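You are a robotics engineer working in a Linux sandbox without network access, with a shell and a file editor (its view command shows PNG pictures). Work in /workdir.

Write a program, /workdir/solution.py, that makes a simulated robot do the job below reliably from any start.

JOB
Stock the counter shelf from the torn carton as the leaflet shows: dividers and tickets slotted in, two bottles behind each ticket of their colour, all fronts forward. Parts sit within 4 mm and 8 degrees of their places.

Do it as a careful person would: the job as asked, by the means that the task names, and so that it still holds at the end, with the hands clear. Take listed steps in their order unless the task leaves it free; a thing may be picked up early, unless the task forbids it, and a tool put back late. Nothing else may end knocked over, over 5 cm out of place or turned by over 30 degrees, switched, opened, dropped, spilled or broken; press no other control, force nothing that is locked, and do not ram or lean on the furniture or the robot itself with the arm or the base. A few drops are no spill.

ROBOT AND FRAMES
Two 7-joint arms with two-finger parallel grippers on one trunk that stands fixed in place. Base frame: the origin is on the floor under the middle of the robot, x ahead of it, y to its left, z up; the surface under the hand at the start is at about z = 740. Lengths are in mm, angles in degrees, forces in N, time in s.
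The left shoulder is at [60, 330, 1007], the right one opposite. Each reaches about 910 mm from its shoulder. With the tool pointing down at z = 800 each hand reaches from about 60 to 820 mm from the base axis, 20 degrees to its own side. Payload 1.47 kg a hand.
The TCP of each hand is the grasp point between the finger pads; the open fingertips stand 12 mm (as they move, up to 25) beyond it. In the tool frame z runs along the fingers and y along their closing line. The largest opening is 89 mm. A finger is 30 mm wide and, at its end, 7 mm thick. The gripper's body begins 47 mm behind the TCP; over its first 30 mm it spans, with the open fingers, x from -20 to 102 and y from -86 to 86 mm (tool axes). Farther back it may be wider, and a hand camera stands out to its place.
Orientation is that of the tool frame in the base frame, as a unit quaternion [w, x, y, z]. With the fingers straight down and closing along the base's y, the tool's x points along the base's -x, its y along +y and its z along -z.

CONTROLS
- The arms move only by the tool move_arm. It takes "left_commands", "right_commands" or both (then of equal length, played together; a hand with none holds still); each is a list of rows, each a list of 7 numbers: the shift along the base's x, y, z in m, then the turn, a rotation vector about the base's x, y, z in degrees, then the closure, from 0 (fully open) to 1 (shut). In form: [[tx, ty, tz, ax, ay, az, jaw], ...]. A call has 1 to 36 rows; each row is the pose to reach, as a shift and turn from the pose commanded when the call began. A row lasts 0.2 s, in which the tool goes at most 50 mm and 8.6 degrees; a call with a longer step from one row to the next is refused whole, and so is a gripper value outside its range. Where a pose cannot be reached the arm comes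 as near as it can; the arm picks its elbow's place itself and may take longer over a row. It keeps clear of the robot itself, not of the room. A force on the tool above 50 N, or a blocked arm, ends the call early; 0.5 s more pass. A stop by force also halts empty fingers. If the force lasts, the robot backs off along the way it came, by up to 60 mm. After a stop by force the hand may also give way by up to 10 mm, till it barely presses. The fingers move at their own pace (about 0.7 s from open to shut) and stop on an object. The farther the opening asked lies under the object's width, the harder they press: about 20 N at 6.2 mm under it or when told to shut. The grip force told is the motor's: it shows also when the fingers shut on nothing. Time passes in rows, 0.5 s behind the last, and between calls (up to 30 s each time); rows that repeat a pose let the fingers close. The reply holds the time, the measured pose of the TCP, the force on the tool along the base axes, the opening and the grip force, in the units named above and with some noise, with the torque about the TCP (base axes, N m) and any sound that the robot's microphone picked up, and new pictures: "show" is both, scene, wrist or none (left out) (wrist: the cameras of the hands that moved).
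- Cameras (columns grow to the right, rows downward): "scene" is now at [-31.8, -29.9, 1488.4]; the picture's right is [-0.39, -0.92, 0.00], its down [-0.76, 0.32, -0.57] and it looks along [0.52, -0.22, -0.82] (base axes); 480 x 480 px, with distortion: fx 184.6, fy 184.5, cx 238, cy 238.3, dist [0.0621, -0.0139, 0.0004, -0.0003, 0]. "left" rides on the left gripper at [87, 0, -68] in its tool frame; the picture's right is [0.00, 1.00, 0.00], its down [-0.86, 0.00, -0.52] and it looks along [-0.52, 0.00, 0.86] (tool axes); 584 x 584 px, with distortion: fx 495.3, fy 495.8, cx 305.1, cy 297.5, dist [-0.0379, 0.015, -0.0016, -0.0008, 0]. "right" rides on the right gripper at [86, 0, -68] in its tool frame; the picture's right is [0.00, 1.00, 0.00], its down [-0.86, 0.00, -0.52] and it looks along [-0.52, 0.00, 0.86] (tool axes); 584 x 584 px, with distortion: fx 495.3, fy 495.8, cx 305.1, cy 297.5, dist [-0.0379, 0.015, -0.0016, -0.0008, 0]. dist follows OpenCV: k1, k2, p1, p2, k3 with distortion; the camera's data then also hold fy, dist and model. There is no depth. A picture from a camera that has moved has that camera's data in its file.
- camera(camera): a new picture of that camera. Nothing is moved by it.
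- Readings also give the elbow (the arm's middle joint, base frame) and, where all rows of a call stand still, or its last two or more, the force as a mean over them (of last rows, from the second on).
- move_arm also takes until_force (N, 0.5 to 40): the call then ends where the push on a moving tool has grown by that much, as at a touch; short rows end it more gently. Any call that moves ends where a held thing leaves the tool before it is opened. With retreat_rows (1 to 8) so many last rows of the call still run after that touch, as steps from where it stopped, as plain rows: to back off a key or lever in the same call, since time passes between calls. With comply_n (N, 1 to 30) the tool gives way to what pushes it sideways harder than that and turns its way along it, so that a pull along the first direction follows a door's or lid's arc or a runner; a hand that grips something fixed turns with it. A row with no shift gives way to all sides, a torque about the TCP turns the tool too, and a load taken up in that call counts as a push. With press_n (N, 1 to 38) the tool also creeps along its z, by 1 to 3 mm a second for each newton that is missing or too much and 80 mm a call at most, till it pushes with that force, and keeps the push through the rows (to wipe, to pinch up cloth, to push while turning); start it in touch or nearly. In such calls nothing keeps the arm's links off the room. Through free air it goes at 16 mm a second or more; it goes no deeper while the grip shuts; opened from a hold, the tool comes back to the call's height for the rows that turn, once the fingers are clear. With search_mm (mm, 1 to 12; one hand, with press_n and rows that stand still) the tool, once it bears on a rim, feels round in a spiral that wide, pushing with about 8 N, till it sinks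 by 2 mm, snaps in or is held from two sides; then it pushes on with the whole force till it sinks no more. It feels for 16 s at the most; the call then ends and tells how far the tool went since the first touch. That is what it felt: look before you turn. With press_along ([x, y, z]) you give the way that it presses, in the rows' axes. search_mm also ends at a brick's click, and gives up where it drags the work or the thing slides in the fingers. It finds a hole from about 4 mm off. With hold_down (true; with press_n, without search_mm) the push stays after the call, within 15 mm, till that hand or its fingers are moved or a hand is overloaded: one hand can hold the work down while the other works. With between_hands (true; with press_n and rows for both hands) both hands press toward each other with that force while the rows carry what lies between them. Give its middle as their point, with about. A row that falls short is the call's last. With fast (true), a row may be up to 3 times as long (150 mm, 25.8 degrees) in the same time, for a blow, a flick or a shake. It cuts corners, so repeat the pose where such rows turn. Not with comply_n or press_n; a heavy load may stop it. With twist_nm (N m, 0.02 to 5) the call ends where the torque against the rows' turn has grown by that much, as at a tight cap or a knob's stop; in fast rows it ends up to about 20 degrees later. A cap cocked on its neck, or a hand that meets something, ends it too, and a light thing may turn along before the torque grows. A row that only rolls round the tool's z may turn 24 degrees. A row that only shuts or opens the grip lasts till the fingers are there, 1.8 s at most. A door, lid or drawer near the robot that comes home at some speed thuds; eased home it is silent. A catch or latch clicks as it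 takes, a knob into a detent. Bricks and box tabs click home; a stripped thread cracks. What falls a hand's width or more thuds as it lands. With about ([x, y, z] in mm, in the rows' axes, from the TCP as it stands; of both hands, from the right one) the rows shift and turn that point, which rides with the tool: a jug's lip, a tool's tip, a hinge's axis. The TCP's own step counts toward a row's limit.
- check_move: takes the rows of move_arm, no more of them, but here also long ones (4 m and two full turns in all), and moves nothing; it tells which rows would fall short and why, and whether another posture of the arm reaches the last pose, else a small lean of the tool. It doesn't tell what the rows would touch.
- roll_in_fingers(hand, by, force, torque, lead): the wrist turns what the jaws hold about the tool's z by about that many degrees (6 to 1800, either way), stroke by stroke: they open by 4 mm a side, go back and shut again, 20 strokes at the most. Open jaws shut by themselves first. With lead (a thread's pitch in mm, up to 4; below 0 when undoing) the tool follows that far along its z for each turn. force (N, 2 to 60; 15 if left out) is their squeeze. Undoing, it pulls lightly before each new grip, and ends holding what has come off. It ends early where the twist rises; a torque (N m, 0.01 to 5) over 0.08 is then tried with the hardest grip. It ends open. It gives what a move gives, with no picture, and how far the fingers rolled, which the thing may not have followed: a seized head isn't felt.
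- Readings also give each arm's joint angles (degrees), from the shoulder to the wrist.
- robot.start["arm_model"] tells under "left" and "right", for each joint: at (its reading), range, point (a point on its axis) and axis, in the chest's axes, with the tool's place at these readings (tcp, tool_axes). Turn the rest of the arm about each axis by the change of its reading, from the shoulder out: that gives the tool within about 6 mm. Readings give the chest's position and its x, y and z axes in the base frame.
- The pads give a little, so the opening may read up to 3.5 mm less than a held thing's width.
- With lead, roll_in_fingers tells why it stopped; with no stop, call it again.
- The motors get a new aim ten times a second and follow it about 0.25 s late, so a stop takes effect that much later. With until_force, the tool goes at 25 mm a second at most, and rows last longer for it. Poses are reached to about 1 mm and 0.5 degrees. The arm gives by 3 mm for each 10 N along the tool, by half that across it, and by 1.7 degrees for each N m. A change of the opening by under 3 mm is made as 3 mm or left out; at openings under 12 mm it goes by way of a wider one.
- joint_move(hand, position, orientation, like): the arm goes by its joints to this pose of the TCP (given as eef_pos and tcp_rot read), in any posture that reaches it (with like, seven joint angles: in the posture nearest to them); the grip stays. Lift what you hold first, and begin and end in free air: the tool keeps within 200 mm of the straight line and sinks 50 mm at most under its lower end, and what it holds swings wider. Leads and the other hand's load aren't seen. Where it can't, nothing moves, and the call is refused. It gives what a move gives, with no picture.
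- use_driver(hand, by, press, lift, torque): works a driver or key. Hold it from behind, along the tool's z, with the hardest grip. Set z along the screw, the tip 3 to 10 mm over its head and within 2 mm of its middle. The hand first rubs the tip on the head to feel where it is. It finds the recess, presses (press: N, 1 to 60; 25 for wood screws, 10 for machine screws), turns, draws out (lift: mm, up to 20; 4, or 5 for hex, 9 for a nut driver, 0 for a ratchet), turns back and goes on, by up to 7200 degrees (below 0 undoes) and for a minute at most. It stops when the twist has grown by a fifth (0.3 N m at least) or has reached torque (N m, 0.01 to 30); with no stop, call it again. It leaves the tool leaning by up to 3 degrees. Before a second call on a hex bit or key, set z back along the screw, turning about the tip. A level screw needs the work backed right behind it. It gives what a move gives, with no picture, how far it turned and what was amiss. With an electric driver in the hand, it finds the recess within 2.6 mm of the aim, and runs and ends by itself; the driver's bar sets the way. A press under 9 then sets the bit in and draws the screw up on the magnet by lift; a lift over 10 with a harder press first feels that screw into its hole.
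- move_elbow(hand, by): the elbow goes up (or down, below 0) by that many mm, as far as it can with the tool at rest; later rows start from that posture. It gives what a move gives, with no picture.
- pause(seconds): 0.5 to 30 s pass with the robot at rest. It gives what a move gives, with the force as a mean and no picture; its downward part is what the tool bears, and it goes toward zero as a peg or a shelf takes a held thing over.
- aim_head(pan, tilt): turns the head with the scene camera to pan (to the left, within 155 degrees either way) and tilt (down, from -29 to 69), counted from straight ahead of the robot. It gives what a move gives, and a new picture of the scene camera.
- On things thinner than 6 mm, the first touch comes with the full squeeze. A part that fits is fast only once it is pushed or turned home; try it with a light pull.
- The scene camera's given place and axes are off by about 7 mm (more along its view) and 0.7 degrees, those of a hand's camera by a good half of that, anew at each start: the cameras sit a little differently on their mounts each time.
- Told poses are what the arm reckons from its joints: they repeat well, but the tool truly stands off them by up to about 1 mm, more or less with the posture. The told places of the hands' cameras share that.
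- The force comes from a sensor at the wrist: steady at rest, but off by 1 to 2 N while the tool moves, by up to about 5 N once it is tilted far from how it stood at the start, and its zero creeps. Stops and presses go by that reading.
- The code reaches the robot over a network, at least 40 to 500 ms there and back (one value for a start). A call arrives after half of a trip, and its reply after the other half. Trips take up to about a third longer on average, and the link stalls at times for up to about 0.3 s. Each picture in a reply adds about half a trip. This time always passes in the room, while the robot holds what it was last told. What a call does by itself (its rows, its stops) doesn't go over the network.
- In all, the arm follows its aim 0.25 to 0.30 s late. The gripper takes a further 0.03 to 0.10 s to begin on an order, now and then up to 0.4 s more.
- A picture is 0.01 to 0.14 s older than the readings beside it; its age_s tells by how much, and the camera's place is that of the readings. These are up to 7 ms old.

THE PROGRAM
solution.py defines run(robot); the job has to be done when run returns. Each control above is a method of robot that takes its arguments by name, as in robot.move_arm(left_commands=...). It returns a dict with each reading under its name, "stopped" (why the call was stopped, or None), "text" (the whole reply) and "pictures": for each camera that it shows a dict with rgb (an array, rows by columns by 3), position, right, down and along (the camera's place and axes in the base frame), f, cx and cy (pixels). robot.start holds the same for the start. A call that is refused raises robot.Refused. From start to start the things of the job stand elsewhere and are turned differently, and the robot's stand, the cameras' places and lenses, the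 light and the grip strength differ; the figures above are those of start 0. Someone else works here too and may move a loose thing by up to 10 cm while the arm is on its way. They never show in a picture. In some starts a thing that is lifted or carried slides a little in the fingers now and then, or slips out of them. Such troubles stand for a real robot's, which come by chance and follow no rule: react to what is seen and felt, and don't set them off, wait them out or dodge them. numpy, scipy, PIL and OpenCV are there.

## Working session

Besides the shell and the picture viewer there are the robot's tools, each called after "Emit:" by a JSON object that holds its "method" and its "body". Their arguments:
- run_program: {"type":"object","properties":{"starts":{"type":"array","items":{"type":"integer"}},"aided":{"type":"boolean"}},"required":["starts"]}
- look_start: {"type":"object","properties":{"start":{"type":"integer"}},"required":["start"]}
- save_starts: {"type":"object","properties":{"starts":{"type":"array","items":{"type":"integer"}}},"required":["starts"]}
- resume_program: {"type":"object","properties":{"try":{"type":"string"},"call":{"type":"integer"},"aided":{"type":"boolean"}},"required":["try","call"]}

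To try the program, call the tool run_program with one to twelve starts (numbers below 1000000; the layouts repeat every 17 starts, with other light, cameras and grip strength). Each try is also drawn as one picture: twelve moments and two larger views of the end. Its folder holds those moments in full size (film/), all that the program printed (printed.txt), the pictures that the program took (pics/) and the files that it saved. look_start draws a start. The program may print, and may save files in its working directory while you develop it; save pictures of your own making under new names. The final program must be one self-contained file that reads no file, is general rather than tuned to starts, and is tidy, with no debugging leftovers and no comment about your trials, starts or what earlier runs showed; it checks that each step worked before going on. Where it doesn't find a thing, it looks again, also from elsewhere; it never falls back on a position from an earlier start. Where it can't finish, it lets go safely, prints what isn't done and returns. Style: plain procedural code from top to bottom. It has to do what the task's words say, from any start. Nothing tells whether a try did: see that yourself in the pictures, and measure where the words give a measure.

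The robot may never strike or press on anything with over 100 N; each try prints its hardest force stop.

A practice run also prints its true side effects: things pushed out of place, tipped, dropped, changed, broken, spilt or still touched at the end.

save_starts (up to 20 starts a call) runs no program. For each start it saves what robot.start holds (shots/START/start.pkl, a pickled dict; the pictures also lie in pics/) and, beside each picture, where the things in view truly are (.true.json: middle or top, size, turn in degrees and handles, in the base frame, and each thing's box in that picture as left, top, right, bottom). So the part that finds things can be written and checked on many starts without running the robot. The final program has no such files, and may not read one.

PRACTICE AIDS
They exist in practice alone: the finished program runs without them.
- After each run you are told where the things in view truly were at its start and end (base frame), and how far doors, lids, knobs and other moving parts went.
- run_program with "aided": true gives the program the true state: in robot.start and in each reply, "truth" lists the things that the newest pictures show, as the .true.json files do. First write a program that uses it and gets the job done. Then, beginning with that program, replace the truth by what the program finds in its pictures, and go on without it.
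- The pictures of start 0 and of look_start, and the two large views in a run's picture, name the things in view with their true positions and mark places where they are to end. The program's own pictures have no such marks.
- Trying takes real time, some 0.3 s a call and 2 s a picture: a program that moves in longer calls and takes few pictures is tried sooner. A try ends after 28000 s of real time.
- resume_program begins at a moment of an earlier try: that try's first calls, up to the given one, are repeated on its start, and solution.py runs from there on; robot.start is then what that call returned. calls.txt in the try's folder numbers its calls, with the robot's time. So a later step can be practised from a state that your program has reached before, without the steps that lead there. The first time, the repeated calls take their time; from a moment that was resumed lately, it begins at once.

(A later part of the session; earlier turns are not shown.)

```bash
cd /workdir && cat src/e_parts.py
```

```text
# ------------------------------------------------------------------ finding the parts

VOXEL = 6.0
ROUGH = ((6, 8), (5, 0), (3, 0))
SURE = 0.7
FINE = ((3, 0), (2, 0), (2, 0))
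PRINT_LEVELS = {"pink": 0.017, "yellow": 0.021, "blue": 0.027, "black": 0.026, "name": 0.016}
# The colour channel that shows a bottle's label best, and the label's brightness from the foot up, a digit for every 3 mm.
LABELS = {"pink": (1, "20031474564476655543333333454256789"), "yellow": (2, "68863333333333221138988997997995100"),
          "blue": (1, "42212324435557414652488666725769501"), "black": (0, "01122122533058377157612098034222222")}
BARCODE = "11159878897333333333333333333333333"
TRUST_IN_FINGERS = {"pink": 0.25, "yellow": 0.4, "blue": 0.75, "black": 0.75}  # the pads turn a boxy bottle straight, but hardly a round one


def within(points, boxes):
    local = np.einsum("bij,nbj->nbi", boxes[:, :3], points[:, None] - boxes[:, 3])
    return (abs(local) <= boxes[:, 4]).all(2).any(1)


def table_height():
    return TABLE_HEIGHT if world["shelf"]["pose"] is None else world["shelf"]["pose"][2, 3]


def left_limit():
    """How far to the left parts are looked for: a little beyond the rack."""
    return world["rack"]["pose"][1, 3] + 250


def floor_under(point):
    """The height of the table, or of the floor of the shelf or the carton, under a point."""
    for kind in ("shelf", "carton", "rack"):
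        half = SHAPES[kind]["boxes"][0, 4]
        if world[kind]["pose"] is not None and (abs(apply(inverse(world[kind]["pose"]), point)[:2]) < half[:2]).all():
            return table_height() + 2 * half[2]
    return table_height()


def showing(part, views, most=6):
    """The nearest few views that have the part in the picture."""
    ends = apply(part["pose"], np.outer((0.3, 0.6, 0.9), Z) * part["shape"]["height"])
    good = [view for view in views if np.sum(cues_at(view, ends) != UNSEEN) >= 2]
    return sorted(good, key=lambda view: np.linalg.norm(view["told"][:3, 3] - ends[1]))[:most]


def colour_support(part, views):
    """The share of the part's visible skin that has its colour."""
    skin = part["shape"]["middles"][1:-1, ::2].reshape(-1, 3) * (0.85, 0.85, 1)
    normals = part["shape"]["normals"][1:-1, ::2].reshape(-1, 3)
    agree = []
    for view in views:
        eye = apply(inverse(part["pose"]), eye_of(view))
        points = apply(part["pose"], skin[np.sum(unit(eye - skin) * normals, 1) > 0.15])
        points = points[~screened(eye_of(view), points, boxes_of(others(part)))]
        cues = cues_at(view, points)
        agree += list(cues[cues != UNSEEN] == CUE[part["colour"]])
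    return np.sum(agree) / (len(agree) + 5)


def is_possible(part):
    """Whether the part, at its pose, rests on something and is not inside it.

    A divider flush with a wall of the shelf, or with another divider, would be that thing seen twice.
    """
    boxes, mesh, gap = boxes_of(others(part)), part["shape"]["mesh"], lowest_of(part) - table_height()
    core = apply(part["pose"], mesh[2:-2, ::10].reshape(-1, 3) * (0.5, 0.5, 1)) if part["kind"] == "bottle" else middle_of(part)[None]
    walls = boxes_of([thing for thing in others(part) if thing["kind"] in ("shelf", "divider")])
    if part["kind"] == "divider" and abs(part["pose"][2, 1]) < 0.3 and within(core, grown(walls, 6)):
        return False
    if part["mirage"] is not None and np.linalg.norm(middle_of(part) - part["mirage"]) < 12:
        return False
    rests = gap < 9 or within(apply(part["pose"], mesh.reshape(-1, 3)), grown(boxes, 4)).any()
    return gap > -5 and rests and middle_of(part)[1] < left_limit() and not within(core, grown(boxes, -1)).any()


def likeness(part, views):
    """From 0 to 1, how well the views bear out the part at its pose."""
    if not views or not is_possible(part):
        return 0.0
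    return edge_support(part, views) * (min(1.0, colour_support(part, views) / (0.25 if part["kind"] == "bottle" else 0.12)) if part["colour"] else 1.0)


def best_fit(part, guesses, views, slack):
    """Fit the part from each guessed pose, and again from all round the best while that is middling. Returns its likeness there."""
    best = (0.0, guesses[0])
    spread = np.minimum(slack, (7, 7, 5, 7, 7, 7))
    for _ in range(4):
        for part["pose"] in guesses:
            near = showing(part, views)
            if near:
                fit([part], near, ROUGH, slack)
                best = max(best, (likeness(part, near), part["pose"]), key=lambda entry: entry[0])
        part["pose"] = best[1]
        if not 0.45 < best[0] < 0.8:
            break
        jolts = world["random"].normal(0, spread, (10, 6))
        guesses = [shifted(turned_about(part["pose"], turn(jolt[3:]), middle_of(part)), jolt[:3]) for jolt in jolts]
    near = showing(part, views)
    if near:
        fit([part], near, ROUGH + FINE, slack)
    return likeness(part, near)


def lowest_of(part):
    return apply(part["pose"], part["shape"]["mesh"])[..., 2].min()


def settle(part):
    """A bottle that all but stands on its floor, or a plate that all but lies on it, does so exactly.

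    The heading that the fingers gave a bottle counts beside the one that is seen, unless it is clearly wrong.
    """
    middle, floor, normal = middle_of(part), floor_under(middle_of(part)), part["pose"][:3, 1]
    seen = bearing(part["pose"][:3, 0])
    off = np.inf if part["given"] is None else wrapped(2 * (part["given"] - seen)) / 2
    if abs(off) > 10:
        part["given"], off = None, 0
    if part["kind"] == "bottle" and tilt_of(part["pose"][:3, 2]) < 3 and abs(part["pose"][2, 3] - floor) < 3.5:
        part["pose"] = standing(*middle[:2], floor, seen + off * TRUST_IN_FINGERS[part["colour"]])
    elif part["kind"] != "bottle":
        if tilt_of(abs(normal)) < 3.5 and middle[2] < floor + 3.8:
            part["pose"] = turned_about(part["pose"], turn(np.cross(normal, Z), np.degrees(np.sign(normal[2]))), middle)
        gap = min(point[2] - floor_under(point) for point in corners(boxes_of([part]))[0])
        if -3 < gap < 1.5 and tilt_of(abs(normal)) < 40:
            part["pose"] = shifted(part["pose"], -Z * gap)


def play_of(part):
    """The part's pose and, for a plate, that pose leaning either way or not quite down."""
    if part["kind"] == "bottle":
        return [part["pose"]]
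    foot, level = np.r_[middle_of(part)[:2], lowest_of(part)], np.cross(part["pose"][:3, 1], Z)
    return [turned_about(part["pose"], turn(level, lean), foot) for lean in (0, 5, -5, 9, -9)] + [shifted(part["pose"], Z * 5)]


def refit(part, views):
    """Fit the part where it is believed to be, or else near there. Returns its likeness."""
    if not views:
        return 0.0
    believed, tried = part["pose"], []
    seats = [seat for seat in seats_of(part) if 0.5 < difference(seat, believed)[0] < 12 and difference(seat, believed)[1] < 20]
    for part["pose"] in [pose for start in [believed] + seats for pose in play_of(dict(part, pose=start))]:
        fit([part], views, FINE, FREE)
        tried.append((likeness(part, views), part["pose"]))
    score, pose = max(tried, key=lambda entry: entry[0])
    fallen = part["kind"] == "bottle" and tilt_of(believed[:3, 2]) > 10
    if score < (0.85 if fallen else 0.8):
        wider = best_fit(part, [believed] + (bottle_guesses(part, middle_of(part), believed[:3, 2], views) if fallen else []), views, FREE)
        if wider > score + 0.03:
            score, pose = wider, part["pose"]
            part["evidence"] *= not fallen
    part["pose"] = pose if score >= SURE else believed
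    settle(part)
    return score


def face_of(part, view, side, low, high):
    """A band across the part's front (side -1) or back (side 1) as the view shows it, and which of its points are well seen."""
    half, depth = (15, 15) if part["kind"] == "bottle" else (17, 2)
    points = apply(part["pose"], lattice(np.arange(-half, half + 1), [side * depth], np.arange(low, high))[:, 0])
    seen = in_sight(view, points.reshape(-1, 3), part, 3).reshape(points.shape[:2])
    frontal = unit(eye_of(view) - middle_of(part)) @ part["pose"][:3, 1] * side > 0.45
    return sampled(view["tones"], project(view, points)), seen & frontal


def print_on(part, view, side, low, high, level):
    """How richly printed a band across a face looks: above 0 if more than the level, 0 if it is not well seen."""
    face, seen = face_of(part, view, side, low - 3, high + 3)
    seen = ndimage.binary_erosion(seen, iterations=3)
    if seen.mean() < (0.11 if part["kind"] == "bottle" else 0.25):
        return 0.0
    face = np.log(face ** 2 + 0.45)
    detail = np.linalg.norm(cv2.GaussianBlur(face, (0, 0), 1) - cv2.GaussianBlur(face, (0, 0), 2), axis=2)
    return np.clip(np.log(np.percentile(detail[seen], 55) / PRINT_LEVELS[level] + 1e-3), -0.8, 0.8)


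def label_on(bottle, view, side):
    """Above 0 if a face of the bottle looks like its label, below 0 if it looks like its barcode."""
    channel, label = LABELS[bottle["colour"]]
    face, seen = face_of(bottle, view, side, 3, 108)
    seen = seen[3:-3].reshape(-1, len(label), 3).all((0, 2)).astype(float)
    profiles = np.array([face[3:-3, :, channel].reshape(-1, len(label), 3).mean((0, 2)), list(label), list(BARCODE)], float)
    bands = unit(seen * (profiles - ndimage.gaussian_filter1d(profiles * seen, 2) / (ndimage.gaussian_filter1d(seen, 2) + 1e-6)))
    return bands[0] @ (bands[1] - bands[2]) * seen.mean() + 0.5 * print_on(bottle, view, side, 44, 73, bottle["colour"])


def upside_down(part):
    return part["pose"] @ frame(Z * part["shape"]["height"], turn(Y, 180))


def read_divider(divider, views):
    """A divider has its round corners at the top. They are too faint where it stands on the bare table, but the shelf will show them."""
    believed, support = divider["pose"], edge_support(divider, views)
    faint = abs(believed[2, 2]) > 0.9 and floor_under(middle_of(divider)) == table_height()
    divider["pose"] = upside_down(divider)
    if edge_support(divider, views) < support + 0.005 + (1 if faint else 0.045) * believed[2, 2]:
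        divider["pose"] = believed
    divider["faced"] = True


def read_ticket(ticket, views):
    """A ticket has its price on the front and its name at the top."""
    front = 0.5 * ticket["faced"] - sum(side * print_on(ticket, view, side, 14, 30, ticket["colour"]) for view in views for side in (-1, 1))
    if abs(front) > 0.4:
        ticket.update(pose=ticket["pose"] @ standing(0, 0, 0, 180 * (front < 0)), faced=ticket["faced"] and front > 0)
        top = 0.5 * ticket["faced"] + sum(print_on(ticket, view, -1, 33, 40, "name") - print_on(ticket, view, -1, 3, 10, "name") for view in views)
        if abs(top) > 0.4:
            ticket.update(faced=True, pose=ticket["pose"] if top > 0 else upside_down(ticket))


def read_bottle(bottle, views):
    """A bottle has its label on the front and its barcode on the back. What is clearly seen adds to what was seen before."""
    front = -sum(side * label_on(bottle, view, side) for view in views for side in (-1, 1))
    print("FACING", round(front, 2)) if abs(front) < 0.8 or front * bottle["evidence"] < -0.1 else None
    front = bottle["evidence"] + front * (abs(front) > 0.3)
    bottle.update(pose=bottle["pose"] @ standing(0, 0, 0, 180 * (front < 0)), evidence=min(abs(front), 1.1),
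                  faced=abs(front) > 0.55 and tilt_of(bottle["pose"][:3, 2]) < 10)


def read_facing(part, views):
    """Turn the part's pose so that its front and top are where the views show them. It stays unfaced if they do not."""
    {"divider": read_divider, "ticket": read_ticket, "bottle": read_bottle}[part["kind"]](part, views)


def voxels_of(views):
    """Points all over the table, with the cue that each view sees there."""
    points = lattice(np.arange(*AREA[0], VOXEL), np.arange(AREA[1][0], left_limit(), VOXEL), TABLE_HEIGHT + np.arange(3, 200, VOXEL)).astype(np.float32)
    return points, np.array([[cues_at(view, slab) for slab in points] for view in views])


def cloud_of(part, views, voxels, votes, margin):
    """For each voxel, the mean vote of the views that see it past the known things, grown by the margin. Votes are given by cue."""
    points, cues = voxels
    cloud, worth = np.zeros(points.shape[:3], np.float32), np.array([votes.get(cue, 0) for cue in range(256)], np.float16)
    known = grown(boxes_of(others(part)), margin)
    spots = np.argwhere((worth > 0)[cues].sum(0) >= np.maximum(2, 0.3 * (cues != UNSEEN).sum(0)))
    for piece in np.array_split(spots, len(spots) // 1000 + 1):
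        index = tuple(piece.T)
        seen = np.array([layer[index] for layer in cues])
        counts = np.array([~screened(eye_of(view), points[index], known) for view in views]) & (seen != UNSEEN)
        cloud[index] = np.sum(counts * worth[seen], 0) / (counts.sum(0) + 0.7)
    return cloud


def best_rod(cloud, points, tilts):
    """The middle and direction of the bottle-long line that runs through the most of the cloud."""
    thin = ndimage.gaussian_filter(cloud, 1.5, mode="constant") - 0.7 * ndimage.gaussian_filter(cloud, 5.0, mode="constant")
    spots = np.argwhere(thin > 0.1)
    if tilts == [0]:
        spots = spots[abs(points[tuple(spots.T)][:, 2] - TABLE_HEIGHT - 88) < VOXEL]
    best = (0.1, None)
    for tilt in tilts if len(spots) else []:
        for way in np.linspace(0, 360, 1 + int(24 * np.sin(np.radians(tilt))), endpoint=False):
            direction = turn(heading(way), tilt) @ Z
            line = spots[:, None] + np.outer(np.linspace(-48, 48, 9), direction) / VOXEL
            score = ndimage.map_coordinates(thin, line.T, order=1).mean(0)
            if score.max() > best[0]:
                best = (score.max(), (points[tuple(spots[score.argmax()])].astype(float), direction))
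    return best[1]


def bottle_guesses(part, middle, direction, views, count=6000):
    """Of many random poses round a rod of colour, those whose outlines best part the bottle's colour from the rest in the views."""
    random, floor, rings = world["random"], floor_under(middle), part["shape"]["mesh"][2:-1]
    axes = unit(direction * random.choice((-1, 1), (count, 1)) + random.normal(0, 0.17, (count, 3)))
    middles = middle + random.normal(0, 7, (count, 3)) + direction * random.normal(0, 20, (count, 1))
    rolls = random.uniform(0, np.pi, (count, 1))
    if abs(direction[2]) < 0.3 and middle[2] < floor + 40:
        axes[::2], middles[::2, 2], rolls[::2] = unit(axes[::2] * (1, 1, 0)), floor + rings[..., 1].max(), 0
    level = unit(np.cross(axes, Z + 0.001 * X))
    wide = level * np.cos(rolls) + np.cross(axes, level) * np.sin(rolls)
    feet = middles - axes * part["shape"]["height"] / 2
    spines, score = feet[:, None] + rings[:, 0, 2:] * axes[:, None], np.zeros(count)
    for view, side in itertools.product(showing(dict(part, pose=frame(middle - Z * 60)), views), (-1, 1)):
        aside = side * unit(np.cross(axes, eye_of(view) - middles))
        share = np.sum(aside * wide, 1, keepdims=True) ** 2
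        half = np.sqrt(share * rings[..., 0].max(1) ** 2 + (1 - share) * rings[..., 1].max(1) ** 2)
        inner, outer = (cues_at(view, spines + (half + margin)[..., None] * aside[:, None]) == CUE[part["colour"]] for margin in (-4, 4))
        score += np.sum(inner & ~outer, 1)
    best = np.argsort(-score)
    best = best[distinct(np.c_[middles, 60 * axes, 8 * np.cos(2 * rolls), 8 * np.sin(2 * rolls)][best], 11, 36)]
    return [frame(feet[i], np.c_[wide[i], np.cross(axes[i], wide[i]), axes[i]]) for i in best]


def search_bottle(part, views, voxels, upright):
    """Look for a bottle of the part's colour that is not known yet: upright, or in any pose and then also on a weaker likeness."""
    cloud, points = cloud_of(part, views, voxels, {CUE[part["colour"]]: 1}, 2.5), voxels[0]
    best = (SURE if upright else 0.52, None)
    for _ in range(6 if upright else 4):
        rod = best_rod(cloud, points, [0] if upright else list(range(0, 91, 15)))
        if rod is None or best[0] > SURE:
            break
        middle, direction = rod
        if upright:
            score = best_fit(part, [standing(*middle[:2], floor_under(middle), yaw) for yaw in range(0, 180, 30)], views, LEVEL)
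        else:
            score = best_fit(part, bottle_guesses(part, middle, direction, views), views, FREE)
        if score > best[0]:
            best = (score, part["pose"])
        offset = points - middle
        cloud[np.linalg.norm(offset - (offset @ direction).clip(-50, 50)[..., None] * direction, axis=-1) < 18] = 0
    part["pose"] = best[1]


def free_sockets(part):
    """Where the rack has room for the plate. A ticket also fits into the near end of a divider's socket."""
    taken = grown(boxes_of([plate for plate in others(part) if plate["kind"] in ("divider", "ticket")]), 8)
    poses = socket_poses(part["kind"]) + [pose @ frame(-X * 35) for pose in socket_poses("divider") if part["kind"] == "ticket"]
    return [pose for pose in poses if not within(apply(pose, [Z * 20, Z * 30 + X * 20, Z * 30 - X * 20]), taken).any()]


def seats_of(part):
    """The poses in which the shelf or the rack could hold the part."""
    seats = [place["pose"] for place in world["places"] if place["kind"] == part["kind"]]
    return seats if part["kind"] == "bottle" else seats + free_sockets(part)


def edges_like(part, view):
    """The view with cues only along edges that could be the part's: one for those at known things, another for the rest."""
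    edges = cv2.Canny(np.uint8((view["tones"] * 150).clip(0, 255)), 12, 28, L2gradient=True) > 0
    region = ndimage.maximum_filter((view["cues"] == CUE[part["colour"] or "grey"]) | (part["colour"] == "black") * (view["tones"].max(2) < 0.63), 7)
    edges &= region & ~ndimage.minimum_filter(ndimage.binary_fill_holes(region), 15) if part["colour"] else region
    known = np.uint8(view["cues"] == UNSEEN)
    for thing in others(part, world["carton"]):
        if "edges" in thing["shape"]:
            for pixel in project(view, outline_of(thing, view)[0]).round().astype(int).tolist():
                cv2.circle(known, pixel, 3, 1, -1)
        elif thing["colour"] == part["colour"] or part["colour"] in (None, "black"):
            for outline in project(view, corners(grown(boxes_of([thing]), 1.5))):
                cv2.fillConvexPoly(known, cv2.convexHull(outline.clip(-5000, 5000).astype(np.int32)), 1)
    near = [cv2.distanceTransform(np.uint8(~lines), cv2.DIST_L2, 3) < 3.5 for lines in (edges & (known == 0), edges)]
    return dict(view, cues=np.select([view["cues"] == UNSEEN] + near, [UNSEEN, NEW_EDGE, OLD_EDGE]).astype(np.uint8))


def distinct(features, radius, most):
    """The first few rows of the features that are not within the radius of one taken before."""
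    taken, left = [], np.arange(len(features))
    while len(left) and len(taken) < most:
        taken.append(left[0])
        left = left[np.linalg.norm(features[left] - features[left[0]], axis=1) > radius]
    return taken


def plate_guesses(part, cloud, points, keenness, count=250000):
    """Poses at which the plate's outline runs through the cloud, bred from random ones, best first."""
    random = world["random"]
    half_width, height = part["shape"]["boxes"][0, 4, 0], part["shape"]["height"]
    outline = dotted([[(x, 0, z) for x, z, _ in line] for line in rim(0, 0, half_width, height / 2, 0)], half_width / 5)[0]
    weights = (cloud ** 3 * keenness).ravel().astype(float)
    if weights.sum() == 0:
        return []
    tilts = np.where(random.random(count) < 0.5, random.normal(90, 12, count), random.uniform(-90, 90, count))
    rolls = random.normal(0, 25, count) + 90 * (random.random(count) < 0.35)
    turns = Rotation.from_euler("ZXY", np.c_[random.uniform(0, 180, count), tilts, rolls], degrees=True)
    middles = points.reshape(-1, 3)[random.choice(len(weights), count, p=weights / weights.sum())] - turns.apply(random.choice(outline, count))
    for spread in (1.0, 0.8, 0.6, 0.45, 0.3, 0.2, 0):
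        axes, blurred = turns.as_matrix(), ndimage.gaussian_filter(cloud ** 2, spread)
        middles[:, 2] = np.maximum(middles[:, 2], table_height() + 1.5 + abs(axes[:, 2]) @ (half_width, 0, height / 2))
        score = sum(ndimage.map_coordinates(blurred, (middles + axes @ dot - points[0, 0, 0]).T / VOXEL, order=1, mode="nearest") for dot in outline)
        best = np.argsort(-score)[:20000]
        features = np.c_[middles[best], 30 * axes[best, :, 1] * np.sign(axes[best, 2:, 1]), 30 * abs(axes[best, :, 0])]
        best = best[distinct(features, (1.5 + 2.2 * spread) * np.sqrt(half_width), 300)]
        guesses = [frame(middles[i], axes[i]) @ frame(-Z * height / 2) for i in best[:25]]
        best = np.repeat(best, 60)
        middles = middles[best] + random.normal(0, 3.5 * spread, (len(best), 3))
        turns = turns[best] * Rotation.from_rotvec(random.normal(0, spread, (len(best), 3)) / (9, half_width / 3.5, half_width / 3.5))
    return guesses


def search_plate(part, views, spot):
    """Look for a divider or ticket: in the seats and where it was, else in any pose, most keenly round the spot where it was lost."""
    seats = [seat for seat in seats_of(part) + [part["last_pose"]] if seat is not None]
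    seated = [pose for seat in seats for pose in play_of(dict(part, pose=seat))]
    if best_fit(part, seated, views, FREE) > 0.8 and min(difference(seat, part["pose"])[0] for seat in seats) < 10:
        return
    voxels = voxels_of([edges_like(part, view) for view in views])
    cloud, distances = cloud_of(part, views, voxels, {NEW_EDGE: 1, OLD_EDGE: 0.7}, -1.5), np.linalg.norm(voxels[0] - spot, axis=-1)
    guesses = [guess for keenness in (np.exp(-distances / reach) for reach in (40, 150, 1000))
               for guess in plate_guesses(part, cloud * keenness ** 0.06, voxels[0], keenness)]
    guesses += [upside_down(dict(part, pose=guess)) for guess in guesses if part["kind"] == "divider"]
    if best_fit(part, guesses + seated, views, FREE) < 0.6:
        part["pose"] = None
```

```bash
cd /workdir && cat src/g_looking.py src/i_handling.py && grep -n "mirage" -r src && cat sh.sh
```

```text
# ------------------------------------------------------------------ looking

# Places of the hand for an overview (x, y, yaw). Those on the right are counted from the shelf's y.
LEFT_OUTLOOKS = ((450, -200, -20), (380, 120, -30), (450, 150, -60), (410, -80, -90), (380, -110, -60), (580, -110, -60), (450, -140, -100))
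RIGHT_OUTLOOKS = ((600, -200, -120), (640, -290, -160), (560, -60, -200), (630, -80, -250), (410, -280, -270), (340, -300, -310),
                  (480, -360, -330), (560, -360, -320))
# Close looks at the fixtures (kind, yaw, tilt).
CLOSE_LOOKS = (("shelf", -275, 52), ("shelf", -240, 25), ("shelf", -170, 31), ("shelf", -130, 52), ("shelf", -90, 25), ("shelf", -50, 52),
               ("shelf", -25, 31), ("rack", -10, 52), ("rack", -10, 25), ("rack", -60, 52), ("rack", -90, 25), ("rack", -130, 52),
               ("rack", -170, 31), ("rack", -240, 31))
LEAST_SCORE = {"shelf": 0.7, "rack": 0.3, "carton": 0.2, "leaflet": 0.2}


def snapshot():
    return view_from(world["robot"].camera(camera="right")["pictures"]["right"])


def look_from(poses):
    views = []
    for pose in poses:
        travel(pose, WIDE_OPEN)
        views.append(snapshot())
        straighten_arm()
    return views


def outlooks(places, shift):
    poses = [frame((x + shift[0], y + shift[1], 1150), tool_rotation(yaw, -Y * 9)) for x, y, yaw in places]
    return [eased(pose, pose[:3, 3]) for pose in poses]


def overview(shift=(0, 0)):
    """Views of the whole table. The shelf is found on the way, as it tells where the wall is."""
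    views = look_from(outlooks(LEFT_OUTLOOKS, shift))
    if world["shelf"]["pose"] is None:
        score, pose = locate("shelf", views)
        if score < LEAST_SCORE["shelf"]:
            return views
        world["shelf"]["pose"] = pose
    return views + look_from(outlooks(RIGHT_OUTLOOKS, (shift[0], world["shelf"]["pose"][1, 3] + shift[1])))


def find_fixtures():
    """Find shelf, rack, carton and leaflet. Returns the views, or None if one stays unfound."""
    views = []
    for shift in ((0, 0), (60, 50), (-30, -50)):
        views += overview(shift)
        for kind in MARKS:
            score, pose = locate(kind, views)
            world[kind]["pose"] = pose if score > LEAST_SCORE[kind] else None
        if all(world[kind]["pose"] is not None for kind in MARKS):
            return views
    return None


def fill_rack():
    """Take the dividers and tickets to stand in the rack's sockets."""
    for plate, pose in zip(parts("divider") + parts("ticket"), socket_poses("divider") + socket_poses("ticket")):
        plate["pose"] = pose


def fit_stands(views):
    """Fit shelf and rack together with the camera's seat and the joints' zeros. Their parallel edges can be mistaken, so each is also tried shifted."""
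    stands = [world["shelf"], world["rack"]]
    for stages in (((4, 14), (4, 8)), ROUGH[1:] + FINE, FINE * 2, FINE * 2):
        fill_rack()
        fit(stands, views, stages, calibrate=True)
        for stand in stands:
            tried = []
            for stand["pose"] in [shifted(stand["pose"], shift) for shift in (0, 5 * X, -5 * X, 5 * Y, -5 * Y)]:
                fill_rack()
                fit([stand], views, FINE)
                tried.append((edge_support(stand, views), stand["pose"]))
            stand["pose"] = max(tried, key=lambda entry: entry[0])[1]
    fill_rack()


def calibrate():
    """Look at shelf and rack from close by, in many postures of the arm, and fit them. Returns the views, or None on a poor fit."""
    views = []
    for aside in (0, -25):
        poses = [viewpoint(apply(world[kind]["pose"], Z * 35), yaw + aside, tilt, 295 + tilt) for kind, yaw, tilt in CLOSE_LOOKS]
        heights = np.maximum(widened(relief(others()), 30), table_height() + 145)
        views += look_from([pose for pose in poses if reachable(pose) and headroom(pose, hand_points(WIDE_OPEN), heights) > 20])
        fit_stands(views)
        support = min(edge_support(world[kind], views) for kind in ("shelf", "rack"))
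        print("CAL", len(views), round(support, 2), world["zeros"].round(2), world["shelf"]["pose"][:3, 3].round(1), world["rack"]["pose"][:3, 3].round(1))
        if support > 0.8:
            break
    return views if support > SURE else None


def read_tickets(views):
    """Give each ticket in the rack the colour that it shows."""
    tickets = parts("ticket")
    shares = np.zeros((len(tickets), len(LANES)))
    for (i, ticket), (j, colour) in itertools.product(enumerate(tickets), enumerate(LANES)):
        ticket["colour"] = colour
        shares[i, j] = colour_support(ticket, showing(ticket, views))
    for i, j in zip(*optimize.linear_sum_assignment(-shares)):
        tickets[i]["colour"] = list(LANES)[j]


def find_bottles(views):
    voxels = voxels_of(views)
    for upright, bottle in itertools.product((True, False), parts("bottle")):
        if bottle["pose"] is None:
            search_bottle(bottle, views, voxels, upright)


def vantages(part):
    """Three viewpoints: one that shows a face of the part well, and two that are as unlike it as can be."""
    middle = middle_of(part)
    points = apply(part["pose"], part["shape"]["mesh"][1:-1, 2::5].reshape(-1, 3))
    boxes, heights = boxes_of(others(part)), widened(relief(others()), 16)
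    poses = [viewpoint(middle, yaw, tilt, 300) for yaw, tilt in itertools.product(range(0, 360, 15), (20, 35, 50, 60))]
    poses = [pose for pose in poses if reachable(pose) and headroom(pose, hand_points(WIDE_OPEN), heights) > 32]
    if not poses:
        return []
    eyes = np.array([apply(pose, LENS) for pose in poses])
    sights = unit(eyes - middle)
    frontal = sights @ -part["pose"][:3, 1]
    merit = (0.4 + abs(frontal)) * np.array([1.1 - screened(eye, points, boxes).mean() for eye in eyes])
    chosen = [np.argmax(merit * (1 + 0.2 * np.sign(frontal)))]
    for _ in range(2):
        chosen.append(np.argmax(merit * np.linalg.norm(sights[:, None] - sights[chosen], axis=2).min(1)))
    poses = sorted((poses[i] for i in chosen), key=lambda pose: yaw_and_swing(pose)[0])
    now, low, high = (yaw_and_swing(pose)[0] for pose in (commanded_pose(), poses[0], poses[-1]))
    return poses if abs(now - low) < abs(now - high) else poses[::-1]


def inspect(part):
    """Look at the part from close by and bring its pose and facing up to date. False if it is not there."""
    part["views"] = look_from(vantages(part))
    if refit(part, part["views"]) < SURE:
        return False
    read_facing(part, part["views"])
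    return True


# ------------------------------------------------------------------ handling

def withdraw(width):
    """Open the fingers, draw them back and rise over everything."""
    move([], width, hold=3)
    back = commanded_pose() @ frame(-Z * HOVER)
    high = shifted(back, Z * max(0, table_height() + 225 - back[2, 3]))
    move([eased(pose, pose[:3, 3]) for pose in [back] + between(back, high)], step=27)


def take(part, plan):
    """Grip the part, after a last look from just over it. False if it is not held."""
    if travel(part["pose"] @ plan["entry"] @ frame(-Z * HOVER), plan["opened"]):
        return False
    view = snapshot()
    part["views"].append(view)
    refit(part, part["views"])
    print("HOVER", round(edge_support(part, [view]), 2))
    part["doubted"] = edge_support(part, [view]) < 0.45 and not part["doubted"]
    if part["doubted"]:
        return False
    entry = part["pose"] @ plan["entry"]
    growth = fingertip(plan["width"]) - fingertip(plan["opened"])
    move([entry @ frame(-Z * HOVER), entry @ frame(Z * (growth + 3) * plan["edgewise"])], step=4, until_force=3 if plan["edgewise"] else 5)
    depth = (inverse(entry) @ measured_pose())[2, 3]
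    if plan["edgewise"] and depth > -4:
        # The fingertips have found what the plate lies on. They grow longer as they shut, so they back off by that much.
        deeper = frame(Z * (depth - growth))
        plan.update(grip=plan["grip"] @ deeper, target=plan["target"] @ deeper)
        move([entry @ deeper])
        print("EDGE", round(depth - growth, 1))
    if depth > -4:
        move([], 0, hold=3, **(dict(comply_n=8) if plan["edgewise"] else {}))
        if max(0.8, plan["width"] - 5) < opening() < plan["gap"] + 4:
            part["grip"] = plan["grip"]
            return True
    print("MISS", round(depth, 1), opening())
    withdraw(plan["opened"])
    return False


def lower(part, target):
    """Carry the held part over the target and let it down until it stands. Returns None, or what went amiss."""
    heights = widened(relief(others(part)), 8)
    rise = 32 - headroom(target, skin_of(placed(part["shape"]["boxes"], inverse(part["grip"])), 8), heights)
    clear_of_wall = -3 * world["shelf"]["pose"][:3, 0] * (part["kind"] == "divider")
    trouble = travel(shifted(target, Z * rise + clear_of_wall), load=part)
    if trouble:
        return trouble
    path = [shifted(target, shift) for shift in (Z * rise + clear_of_wall, Z * min(rise, 48) + clear_of_wall, Z * min(rise, 48))]
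    trouble = move(path + [shifted(target, -Z * (0 if part["kind"] == "ticket" else 4))], step=3, until_force=4)
    early = measured_pose()[2, 3] - target[2, 3]
    print("DOWN", trouble, round(early, 1))
    if trouble == "touch" and early > (40 if part["kind"] == "bottle" else 2):
        trouble = move([], press_n=8, search_mm=7, press_along=[0, 0, -1])
        early = measured_pose()[2, 3] - target[2, 3]
        print("SEARCH", trouble, round(early, 1))
    return "lost" if trouble == "lost" else "caught" if early > 40 else None


def let_down():
    """Bring what is held straight down until it rests on something."""
    move([shifted(commanded_pose(), Z * (table_height() - measured_pose()[2, 3]))], step=3, until_force=4)


def nudge(part, start, shift, pushing):
    """Slide a fallen part by the shift with the shut fingers, pushing it gently or pressing lightly on top of it."""
    part["nudges"].append((middle_of(part), unit(shift), pushing))
    move([], 0, hold=3)
    if not travel(shifted(start, Z * 50), 0):
        touched = move([shifted(start, -Z * (0 if pushing else 14))], step=3, until_force=3) == "touch"
        if pushing:
            above = shifted(commanded_pose(), Z * 2 * touched)
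            move([above, shifted(above, shift)], step=3, until_force=8)
        elif touched:
            move([shifted(commanded_pose(), shift)], step=5, press_n=6, press_along=[0, 0, -1], until_force=15)
        part.update(pose=shifted(part["pose"], (measured_pose() - start)[:3, 3] * (1, 1, 0)), moves=part["moves"] + 1)
        free = shifted(commanded_pose(), -unit(shift) * 4 * pushing)
        move([free] + [eased(pose, pose[:3, 3]) for pose in between(free, shifted(free, Z * 200))], step=27)
    part["views"] = []


def transfer(part, plan):
    """Move the part as planned. Returns "missed", "lost", "put back" or "set down"."""
    if not take(part, plan):
        return "missed"
    source, target = commanded_pose(), plan["target"]
    near = is_near(part, plan["goal"])
    if near:
        trouble = move([shifted(source, Z), shifted(target, Z), target], step=2, until_force=10)
    else:
        trouble = lower(part, target)
    put_back = trouble in ("caught", "short", "touch")
    if put_back:
        trouble = lower(part, source)
        plan = dict(plan, goal=source @ inverse(plan["grip"]), released=plan["opened"])
    if trouble in ("short", "touch"):
        let_down()
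        trouble = "lost"
    part["pose"] = (measured_pose() @ inverse(plan["grip"])) if trouble == "lost" else plan["goal"]
    by_body = plan["exact"] and plan["grip"][2, 3] < 130
    unslid = trouble is None and abs(measured_pose()[2, 3] - target[2, 3]) < 2
    part["given"] = bearing(part["pose"][:3, 0]) if unslid and (by_body or part["given"] is not None) else None
    part.update(views=[], moves=part["moves"] + 1, leeway=near * min(part["leeway"] + 0.2, 1))
    withdraw(plan["released"])
    return "lost" if trouble == "lost" else "put back" if put_back else "set down"


src/b_shapes.py:134:                last_pose=None, mirage=None, faced=False, evidence=0.0, given=None, doubted=False, views=[], moves=0, setbacks=0, leeway=0.0, shunned=[], nudges=[])
src/e_parts.py:70:    if part["mirage"] is not None and np.linalg.norm(middle_of(part) - part["mirage"]) < 12:
#!/bin/bash
# summary of a try; calls are shown only by the kind of their remark
python3 - "$1" "${2:-200}" <<'PY'
import sys,re
out=[];seen=''
for l in open(sys.argv[1]+'/printed.txt'):
    l=l.rstrip()
    if not l: continue
    m=re.match(r'  #(\d+) ',l)
    if m:
        tags=[t for t,k in (('LEANT','leant'),('REACH','out of reach'),('thud','thud'),('left','left the tool'),('FORCE','force on the tool was'),('BLOCK','blocked')) if k in l]
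        if tags and tags!=seen: out[-1]+=f" #{m[1]}:"+'+'.join(tags)
        seen=tags or (seen if 'REACH' in seen else ''); last=m[1]; continue
    l=re.sub(r'np.float64|set down ','',l); l=re.sub(r'\.0?(?=[ \],])','',l); l=re.sub(' +',' ',l).replace('[ ','[').replace("'",'')
    l=re.sub(r'^HOVER','H',l); l=re.sub(r'^RESULT','R',l); l=re.sub(r'^DOWN( None)?','D',l)
    if l.startswith('RECHECK'):
        if float(l.split()[-3])>=0.7 and 'ticket' in l: continue
    if re.match(r'(DRAG|H |D |FACING|SEARCH|R |EDGE|MISS|CUT)',l) and out: out[-1]+=' | '+l; continue
    out.append(re.sub('^PLAN',f'#{last}',l) if out else l); seen=''
for l in out: print(l[:int(sys.argv[2])])
PY
```

```bash
cd /workdir && ./sh.sh runs/036_start146 170 | tail -60; cat off.py | head -80; cat t77.py
```

```text
CAL 14 0.9 [0 -0.12 -0.06 0.03 0.01 0.02 -0 ] [615.3 -299.1 739.4] [635.5 0.9 739.3]
#66 divider None True 0 [0 0 43] lean 0 0 24 24 [615 -229 769] | H 0.9 | D touch -0.2 | R True [0.5 0.1]
#87 divider None True 0 [0 0 43] lean 0 0 24 24 [615 -299 769] | H 0.92 | D touch 0.4 | R True [1.2 0.1]
#108 divider None True 0.3 [-1 0 43] lean 5 5 24 24 [615 -369 769] | H 0.9 | D touch -0.5 | R True [0.4 0.7]
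#129 ticket pink True 0 [0 0 46] lean 2 0 24 24 [539 -194 759] | H 0.81 | D -0.0 | R True [2.1 7.4]
#143 ticket pink True 18.4 [0 -0 55] lean 7 0 24 24 [539 -194 759] | H 0.72 | R True [0.5 0.5]
#163 ticket yellow False 0 [0 0 46] lean 1 0 24 24 [611 -71 747] | H 0.83 | D touch 5.3 | SEARCH None 4.7 | R True [206.3 0.7]
#178 ticket yellow True 0 [0 -0 46] lean 1 0 24 24 [539 -264 759] | H 0.81 | D 0.2 | R True [0.5 1.1]
#198 ticket blue True 0 [0 0 46] lean 1 0 24 24 [539 -334 759] | H 0.86 | D 0.1 | R True [0.4 0.2]
#218 ticket black True 0 [0 0 46] lean 0 0 24 24 [539 -404 759] | H 0.63 | D 0.3 | R True [0.8 0.5]
#241 bottle pink True 0.3 [-1 0 99] lean 5 5 51 51 [638 -194 769] | H 0.7 | D touch 0.6 | R True [1.2 0.4]
#260 bottle yellow True 1.4 [2 0 99] lean 10 10 51 51 [638 -264 769] | H 0.59 | D touch 0.9 | R True [0.8 2 ] | FACING -0.14
#280 bottle blue False 33.4 [7 0 120] lean 35 35 50 50 [420 -760 739] | H 0.46 | D touch -0.2 | R True [477.9 89.4]
#300 bottle blue True 0 [0 0 100] lean 0 0 51 51 [638 -334 769] | H 0.75 | D touch 0.3 | R True [3 0.2]
#315 bottle blue True 0 [0 0 100] lean 0 0 51 51 [638 -334 769] | H 0.62 | R True [0.4 0.1]
#335 bottle black True 0 [0 0 100] lean 0 0 51 51 [638 -404 769] | H 0.7 | D touch -0.2 | R True [0.5 0 ]
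#355 bottle pink True 19.6 [0 0 108] lean 0 0 51 38 [582 -194 769] | H 0.69 | D touch 1.1 | R True [10.7 3.7]
#369 bottle pink True 29 [0 0 150] lean 0 0 45 39 [593 -194 769] | H 0.73 | FACING 0.5 | R True [0.8 1.2] | FACING 0.2
#388 bottle yellow False 2.5 [0 0 100] lean 0 0 51 51 [440 -660 739] | H 0.72 | D touch -0.5 | R True [424.6 89.7]
#402 bottle yellow True 18.8 [0 0 108] lean 0 0 51 38 [582 -264 769] | H 0.75 | D touch -0.3 | R True [11 0]
#418 bottle yellow True 29 [0 0 150] lean 0 0 45 39 [593 -264 769] | H 0.77 | R True [0.4 0.5]
#432 bottle blue True 18.8 [0 0 108] lean 0 0 51 38 [582 -334 769] | H 0.52 | D touch -0.0 | R True [11.1 0.2]
#446 bottle blue True 29 [0 0 150] lean 0 0 45 39 [593 -334 769] | H 0.74 | R True [0.2 0.4]
#466 bottle black False 55.5 [-10 0 95] lean 50 50 62 62 [440 -680 739] | H 0.67 | D touch -0.2 | R True [315.6 90.2]
#482 bottle black True 18.8 [0 0 108] lean 0 0 51 38 [582 -404 769] | H 0.62 #488:left | R lost
STOCK [(bottle, black, ([425, -767, 755], 91))]
#537 bottle black False 80.2 [0 11 75] lean 4 0 73 73 [347 -748 755] | H 0.78 | D touch 1.2 | R False [362.8 145.6]
#551 bottle black False 54.5 [0 15 81] lean 41 50 73 73 [400 -700 739] | H 0.9 #557:thud+left | R lost
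STOCK [(bottle, black, ([351, -707, 754], 90))]
#604 bottle black False 53.8 [0 14 82] lean 45 45 73 73 [360 -700 739] | H 0.75 #610:left | R lost
STOCK [(bottle, black, None)]
STOCK [(bottle, black, None)]
STOCK [(bottle, black, ([352, -702, 754], 90))]
#737 bottle black False 55.5 [0 14 82] lean 45 45 73 73 [360 -700 739] | H 0.67 | D touch 0.7 | R True [374.1 61.2]
#754 bottle black True 18.8 [0 0 108] lean 0 0 51 38 [582 -404 769] | H 0.56 | D touch 0.1 | R True [10.3 0.1]
#767 bottle black True 29 [0 0 150] lean 0 0 45 39 [593 -404 769] | H 0.68 | R True [0.6 0.4]
CPU 223
from dev import *
import importlib, prog, time
from prog import *
def views_of(L,idx=None):
    world.update(mount=np.eye(4),zeros=np.zeros(7),casts=[],things=[]); V=[]
    if 'arm_model' in L[0][2]: world['arm']=L[0][2]['arm_model']['right']
    for i,(n,k,r) in enumerate(L):
        if 'right_eef_pos' in r: world['reply']=r
        if 'right' in r.get('pictures',{}) and (idx is None or i in idx):
            r=decode(r); v=view_from(r['pictures']['right']); v['i']=i; v['truth']=r.get('truth',[]); V.append(v)
    return V
def truth_of(L): return list({tuple(t['centre']):t for n,k,r in L for t in r.get('truth',[])}.values())
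def fixtures_true(T):
    d=max([t['centre'] for t in T if 'divider' in t['name']],key=lambda c:c[1]); rack=np.array([d[0],d[1]-100,740.]); return rack+[-20,-300,0],rack
def xyz(P): return np.round(np.r_[P[:3,3],bearing(P[:3,0])],1).tolist()
PAL=np.zeros((256,3),np.uint8); PAL[1:10]=[(0,0,0),(255,0,255),(255,255,0),(0,0,255),(0,200,0),(0,255,255),(110,60,0),(255,160,60),(200,200,200)]; PAL[0]=(120,120,120); PAL[255]=(90,0,0)
def draw(v,things,s=1.0,g=150):
    im=up((v['tones']**2-.05)*g,s,1)
    for t in things:
        p,n,o=find_edges(t,v,3)
        for u,k in zip((583.5-project(v,p))*s-.5,o): cv2.circle(im,tuple(np.round(u).astype(int).tolist()),0 if s<1.5 else 1,(0,255,0) if abs(k)<1.5 else (0,0,255),-1)
    return im
def setup(V,survey,close):
    for k in MARKS: world[k]=new_thing(k,locate(k,survey)[1])
    world['things']=[world[k] for k in MARKS]
    plates=[new_thing(k,p) for k in ('ticket','divider') for p in socket_poses(k)]; world['things']+=plates
    for st in (((4,14),(4,8)),((3,4),(3,0),(2,0),(2,0))):
        fit([world['shelf'],world['rack']],close,st,calibrate=True)
        for p,q in zip(plates,socket_poses('ticket')+socket_poses('divider')): p['pose']=q
def restore(run,s):
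    """world as after calibration; returns L, views, survey views"""
    L=load(run,s); V=views_of(L)
    world.update({k:new_thing(k,None) for k in MARKS})
    world['things']=[world[k] for k in MARKS]+[new_thing(k,None) for k in ['divider']*3+['ticket']*4]+[new_thing('bottle',None,c) for c in LANES for _ in range(2)]
    for k in MARKS: world[k]['pose']=locate(k,V[:15])[1]
    for st in (((4,14),(4,8)),((3,4),(3,0),(2,0),(2,0)),()):
        for p,q in zip(parts('divider')+parts('ticket'),socket_poses('divider')+socket_poses('ticket')): p['pose']=q
        fit([world['shelf'],world['rack']],V[15:22],st,calibrate=True)
    read_tickets(V[15:22])
    return L,V
def crop(v,p,r=70,s=1.0,cue=False,g=150):
    u=np.round(583-project(v,np.array(p,float))).astype(int)
    im=PAL[v['cues']][::-1,::-1,::-1] if cue else up((v['tones']**2-.05)*g,1,1)
    im=cv2.copyMakeBorder(np.ascontiguousarray(im),*[400]*4,cv2.BORDER_CONSTANT)
    u=np.clip(u+400,r,1384-r); return cv2.resize(im[u[1]-r:u[1]+r,u[0]-r:u[0]+r],None,fx=s,fy=s,interpolation=cv2.INTER_CUBIC)
def state_at(L,i):
    T,m,c=L[i][2]['state']; world['things']=[dict(new_thing(k,p,col),faced=f) for k,col,p,f in T]
    for t in world['things'][:4]: world[t['kind']]=t
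    z=L[i][2].get('zeros'); world.update(mount=m,aim=c,zeros=np.zeros(7) if z is None else z); world['reply']=[r for n,k,r in L[:i+1] if 'right_eef_pos' in r][-1]
    if world['shelf']['pose'] is not None: world['places']=shelf_places()
def ncal(L): return sum(n=='camera' for n,k,r in itertools.takewhile(lambda e: 'state' not in e[2] or all(t[2] is None for t in e[2]['state'][0] if t[0]=='bottle'),L))
def surveyed(run,s):
    L=load(run,s); idx=[i for i,(n,k,r) in enumerate(L) if n=='camera'][:ncal(L)]; V=views_of(L,idx); state_at(L,idx[-1]+2); return L,V
def inspections(run,s):
    """yield (index, part, views) for each 3-view inspection of a log"""
    L=load(run,s); idx=[i for i,(n,k,r) in enumerate(L) if n=='camera']; views_of(L,idx[:22:3]); casts=world['casts']; a=ncal(L)
    def view(i):
        world['reply']=[r for n,k,r in L[max(0,i-3):i] if 'right_eef_pos' in r][-1]; world['casts']=casts; r=decode(L[i][2]); v=view_from(r['pictures']['right']); v['truth']=r.get('truth',[]); v['i']=i; return v
    def target(i):
        p=L[i][2]['pictures']['right']; return np.array(p['position'])+300*np.array(p['along'])
    while a+2<len(idx):
        t=np.array([target(i) for i in idx[a:a+3]])
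        if np.ptp(t,axis=0).max()>6: a+=1; continue
        V=[view(i) for i in idx[a:a+3]]; j=[j for j in range(idx[a+2]+1,len(L)) if 'state' in L[j][2] and L[j][0]!='joint_move'][:1]; a+=3
        if not j: break
        state_at(L,j[0]); P=[p for p in parts('bottle','ticket','divider') if p['pose'] is not None and np.linalg.norm(middle_of(p)-t[0])<15]
        if P: yield V[0]['i'],P[0],V
from off import *
import prog as P, prog_old as O, sys, glob, re, os
O.world=P.world
def stocks():
    for f in sorted(glob.glob('runs/0[123]*/printed.txt')):
        run,s=map(int,re.findall(r'\d+',f)); call=0
        if not os.path.exists(f.replace('printed.txt','log.pkl')): continue
        calls=[]
        for l in open(f):
            m=re.match(r'  #(\d+) ',l)
            if m: call=int(m[1])
            if l.startswith('STOCK'):
                for k,c,v in eval(l[6:].replace('np.float64','')):
                    if k=='bottle' and (v is None or v[1]>10): yield run,s,call,c,v
if __name__=='__main__':
    S=list(stocks()); S=[x for x in S if x[0]>=17]; L=None; key=None
    if sys.argv[2:]: S=[S[int(a)] for a in sys.argv[2:]]
    for n,(run,s,call,c,v) in list(enumerate(S))[int(sys.argv[1])::2]:
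        if key!=(run,s):
            L=load(run,s); key=(run,s)
            if 'arm_model' not in L[0][2]: L[0][2]['arm_model']=load(32,133)[0][2]['arm_model']
        cams=[i for i,(k,_,r) in enumerate(L) if k=='camera' and i<=call+1][-19:]
        V=views_of(L,cams); state_at(L,cams[-1]); p=[b for b in parts('bottle') if b['pose'] is None and b['colour']==c]
        if not p: continue
        p=p[0]; vox=voxels_of(V); row=[]
        for M in (O,P):
            t=time.time(); p['pose']=None; M.search_bottle(p,V,vox,False)
            row.append('None' if p['pose'] is None else f"{middle_of(p).round().astype(int)} {round(bearing(p['pose'][:3,2]))} {likeness(p,showing(p,V)):.2f}"); row[-1]+=f' {time.time()-t:.0f}s'
        print(f'{n:2d}',run,s,call,c,' | '.join(row),flush=True)
```

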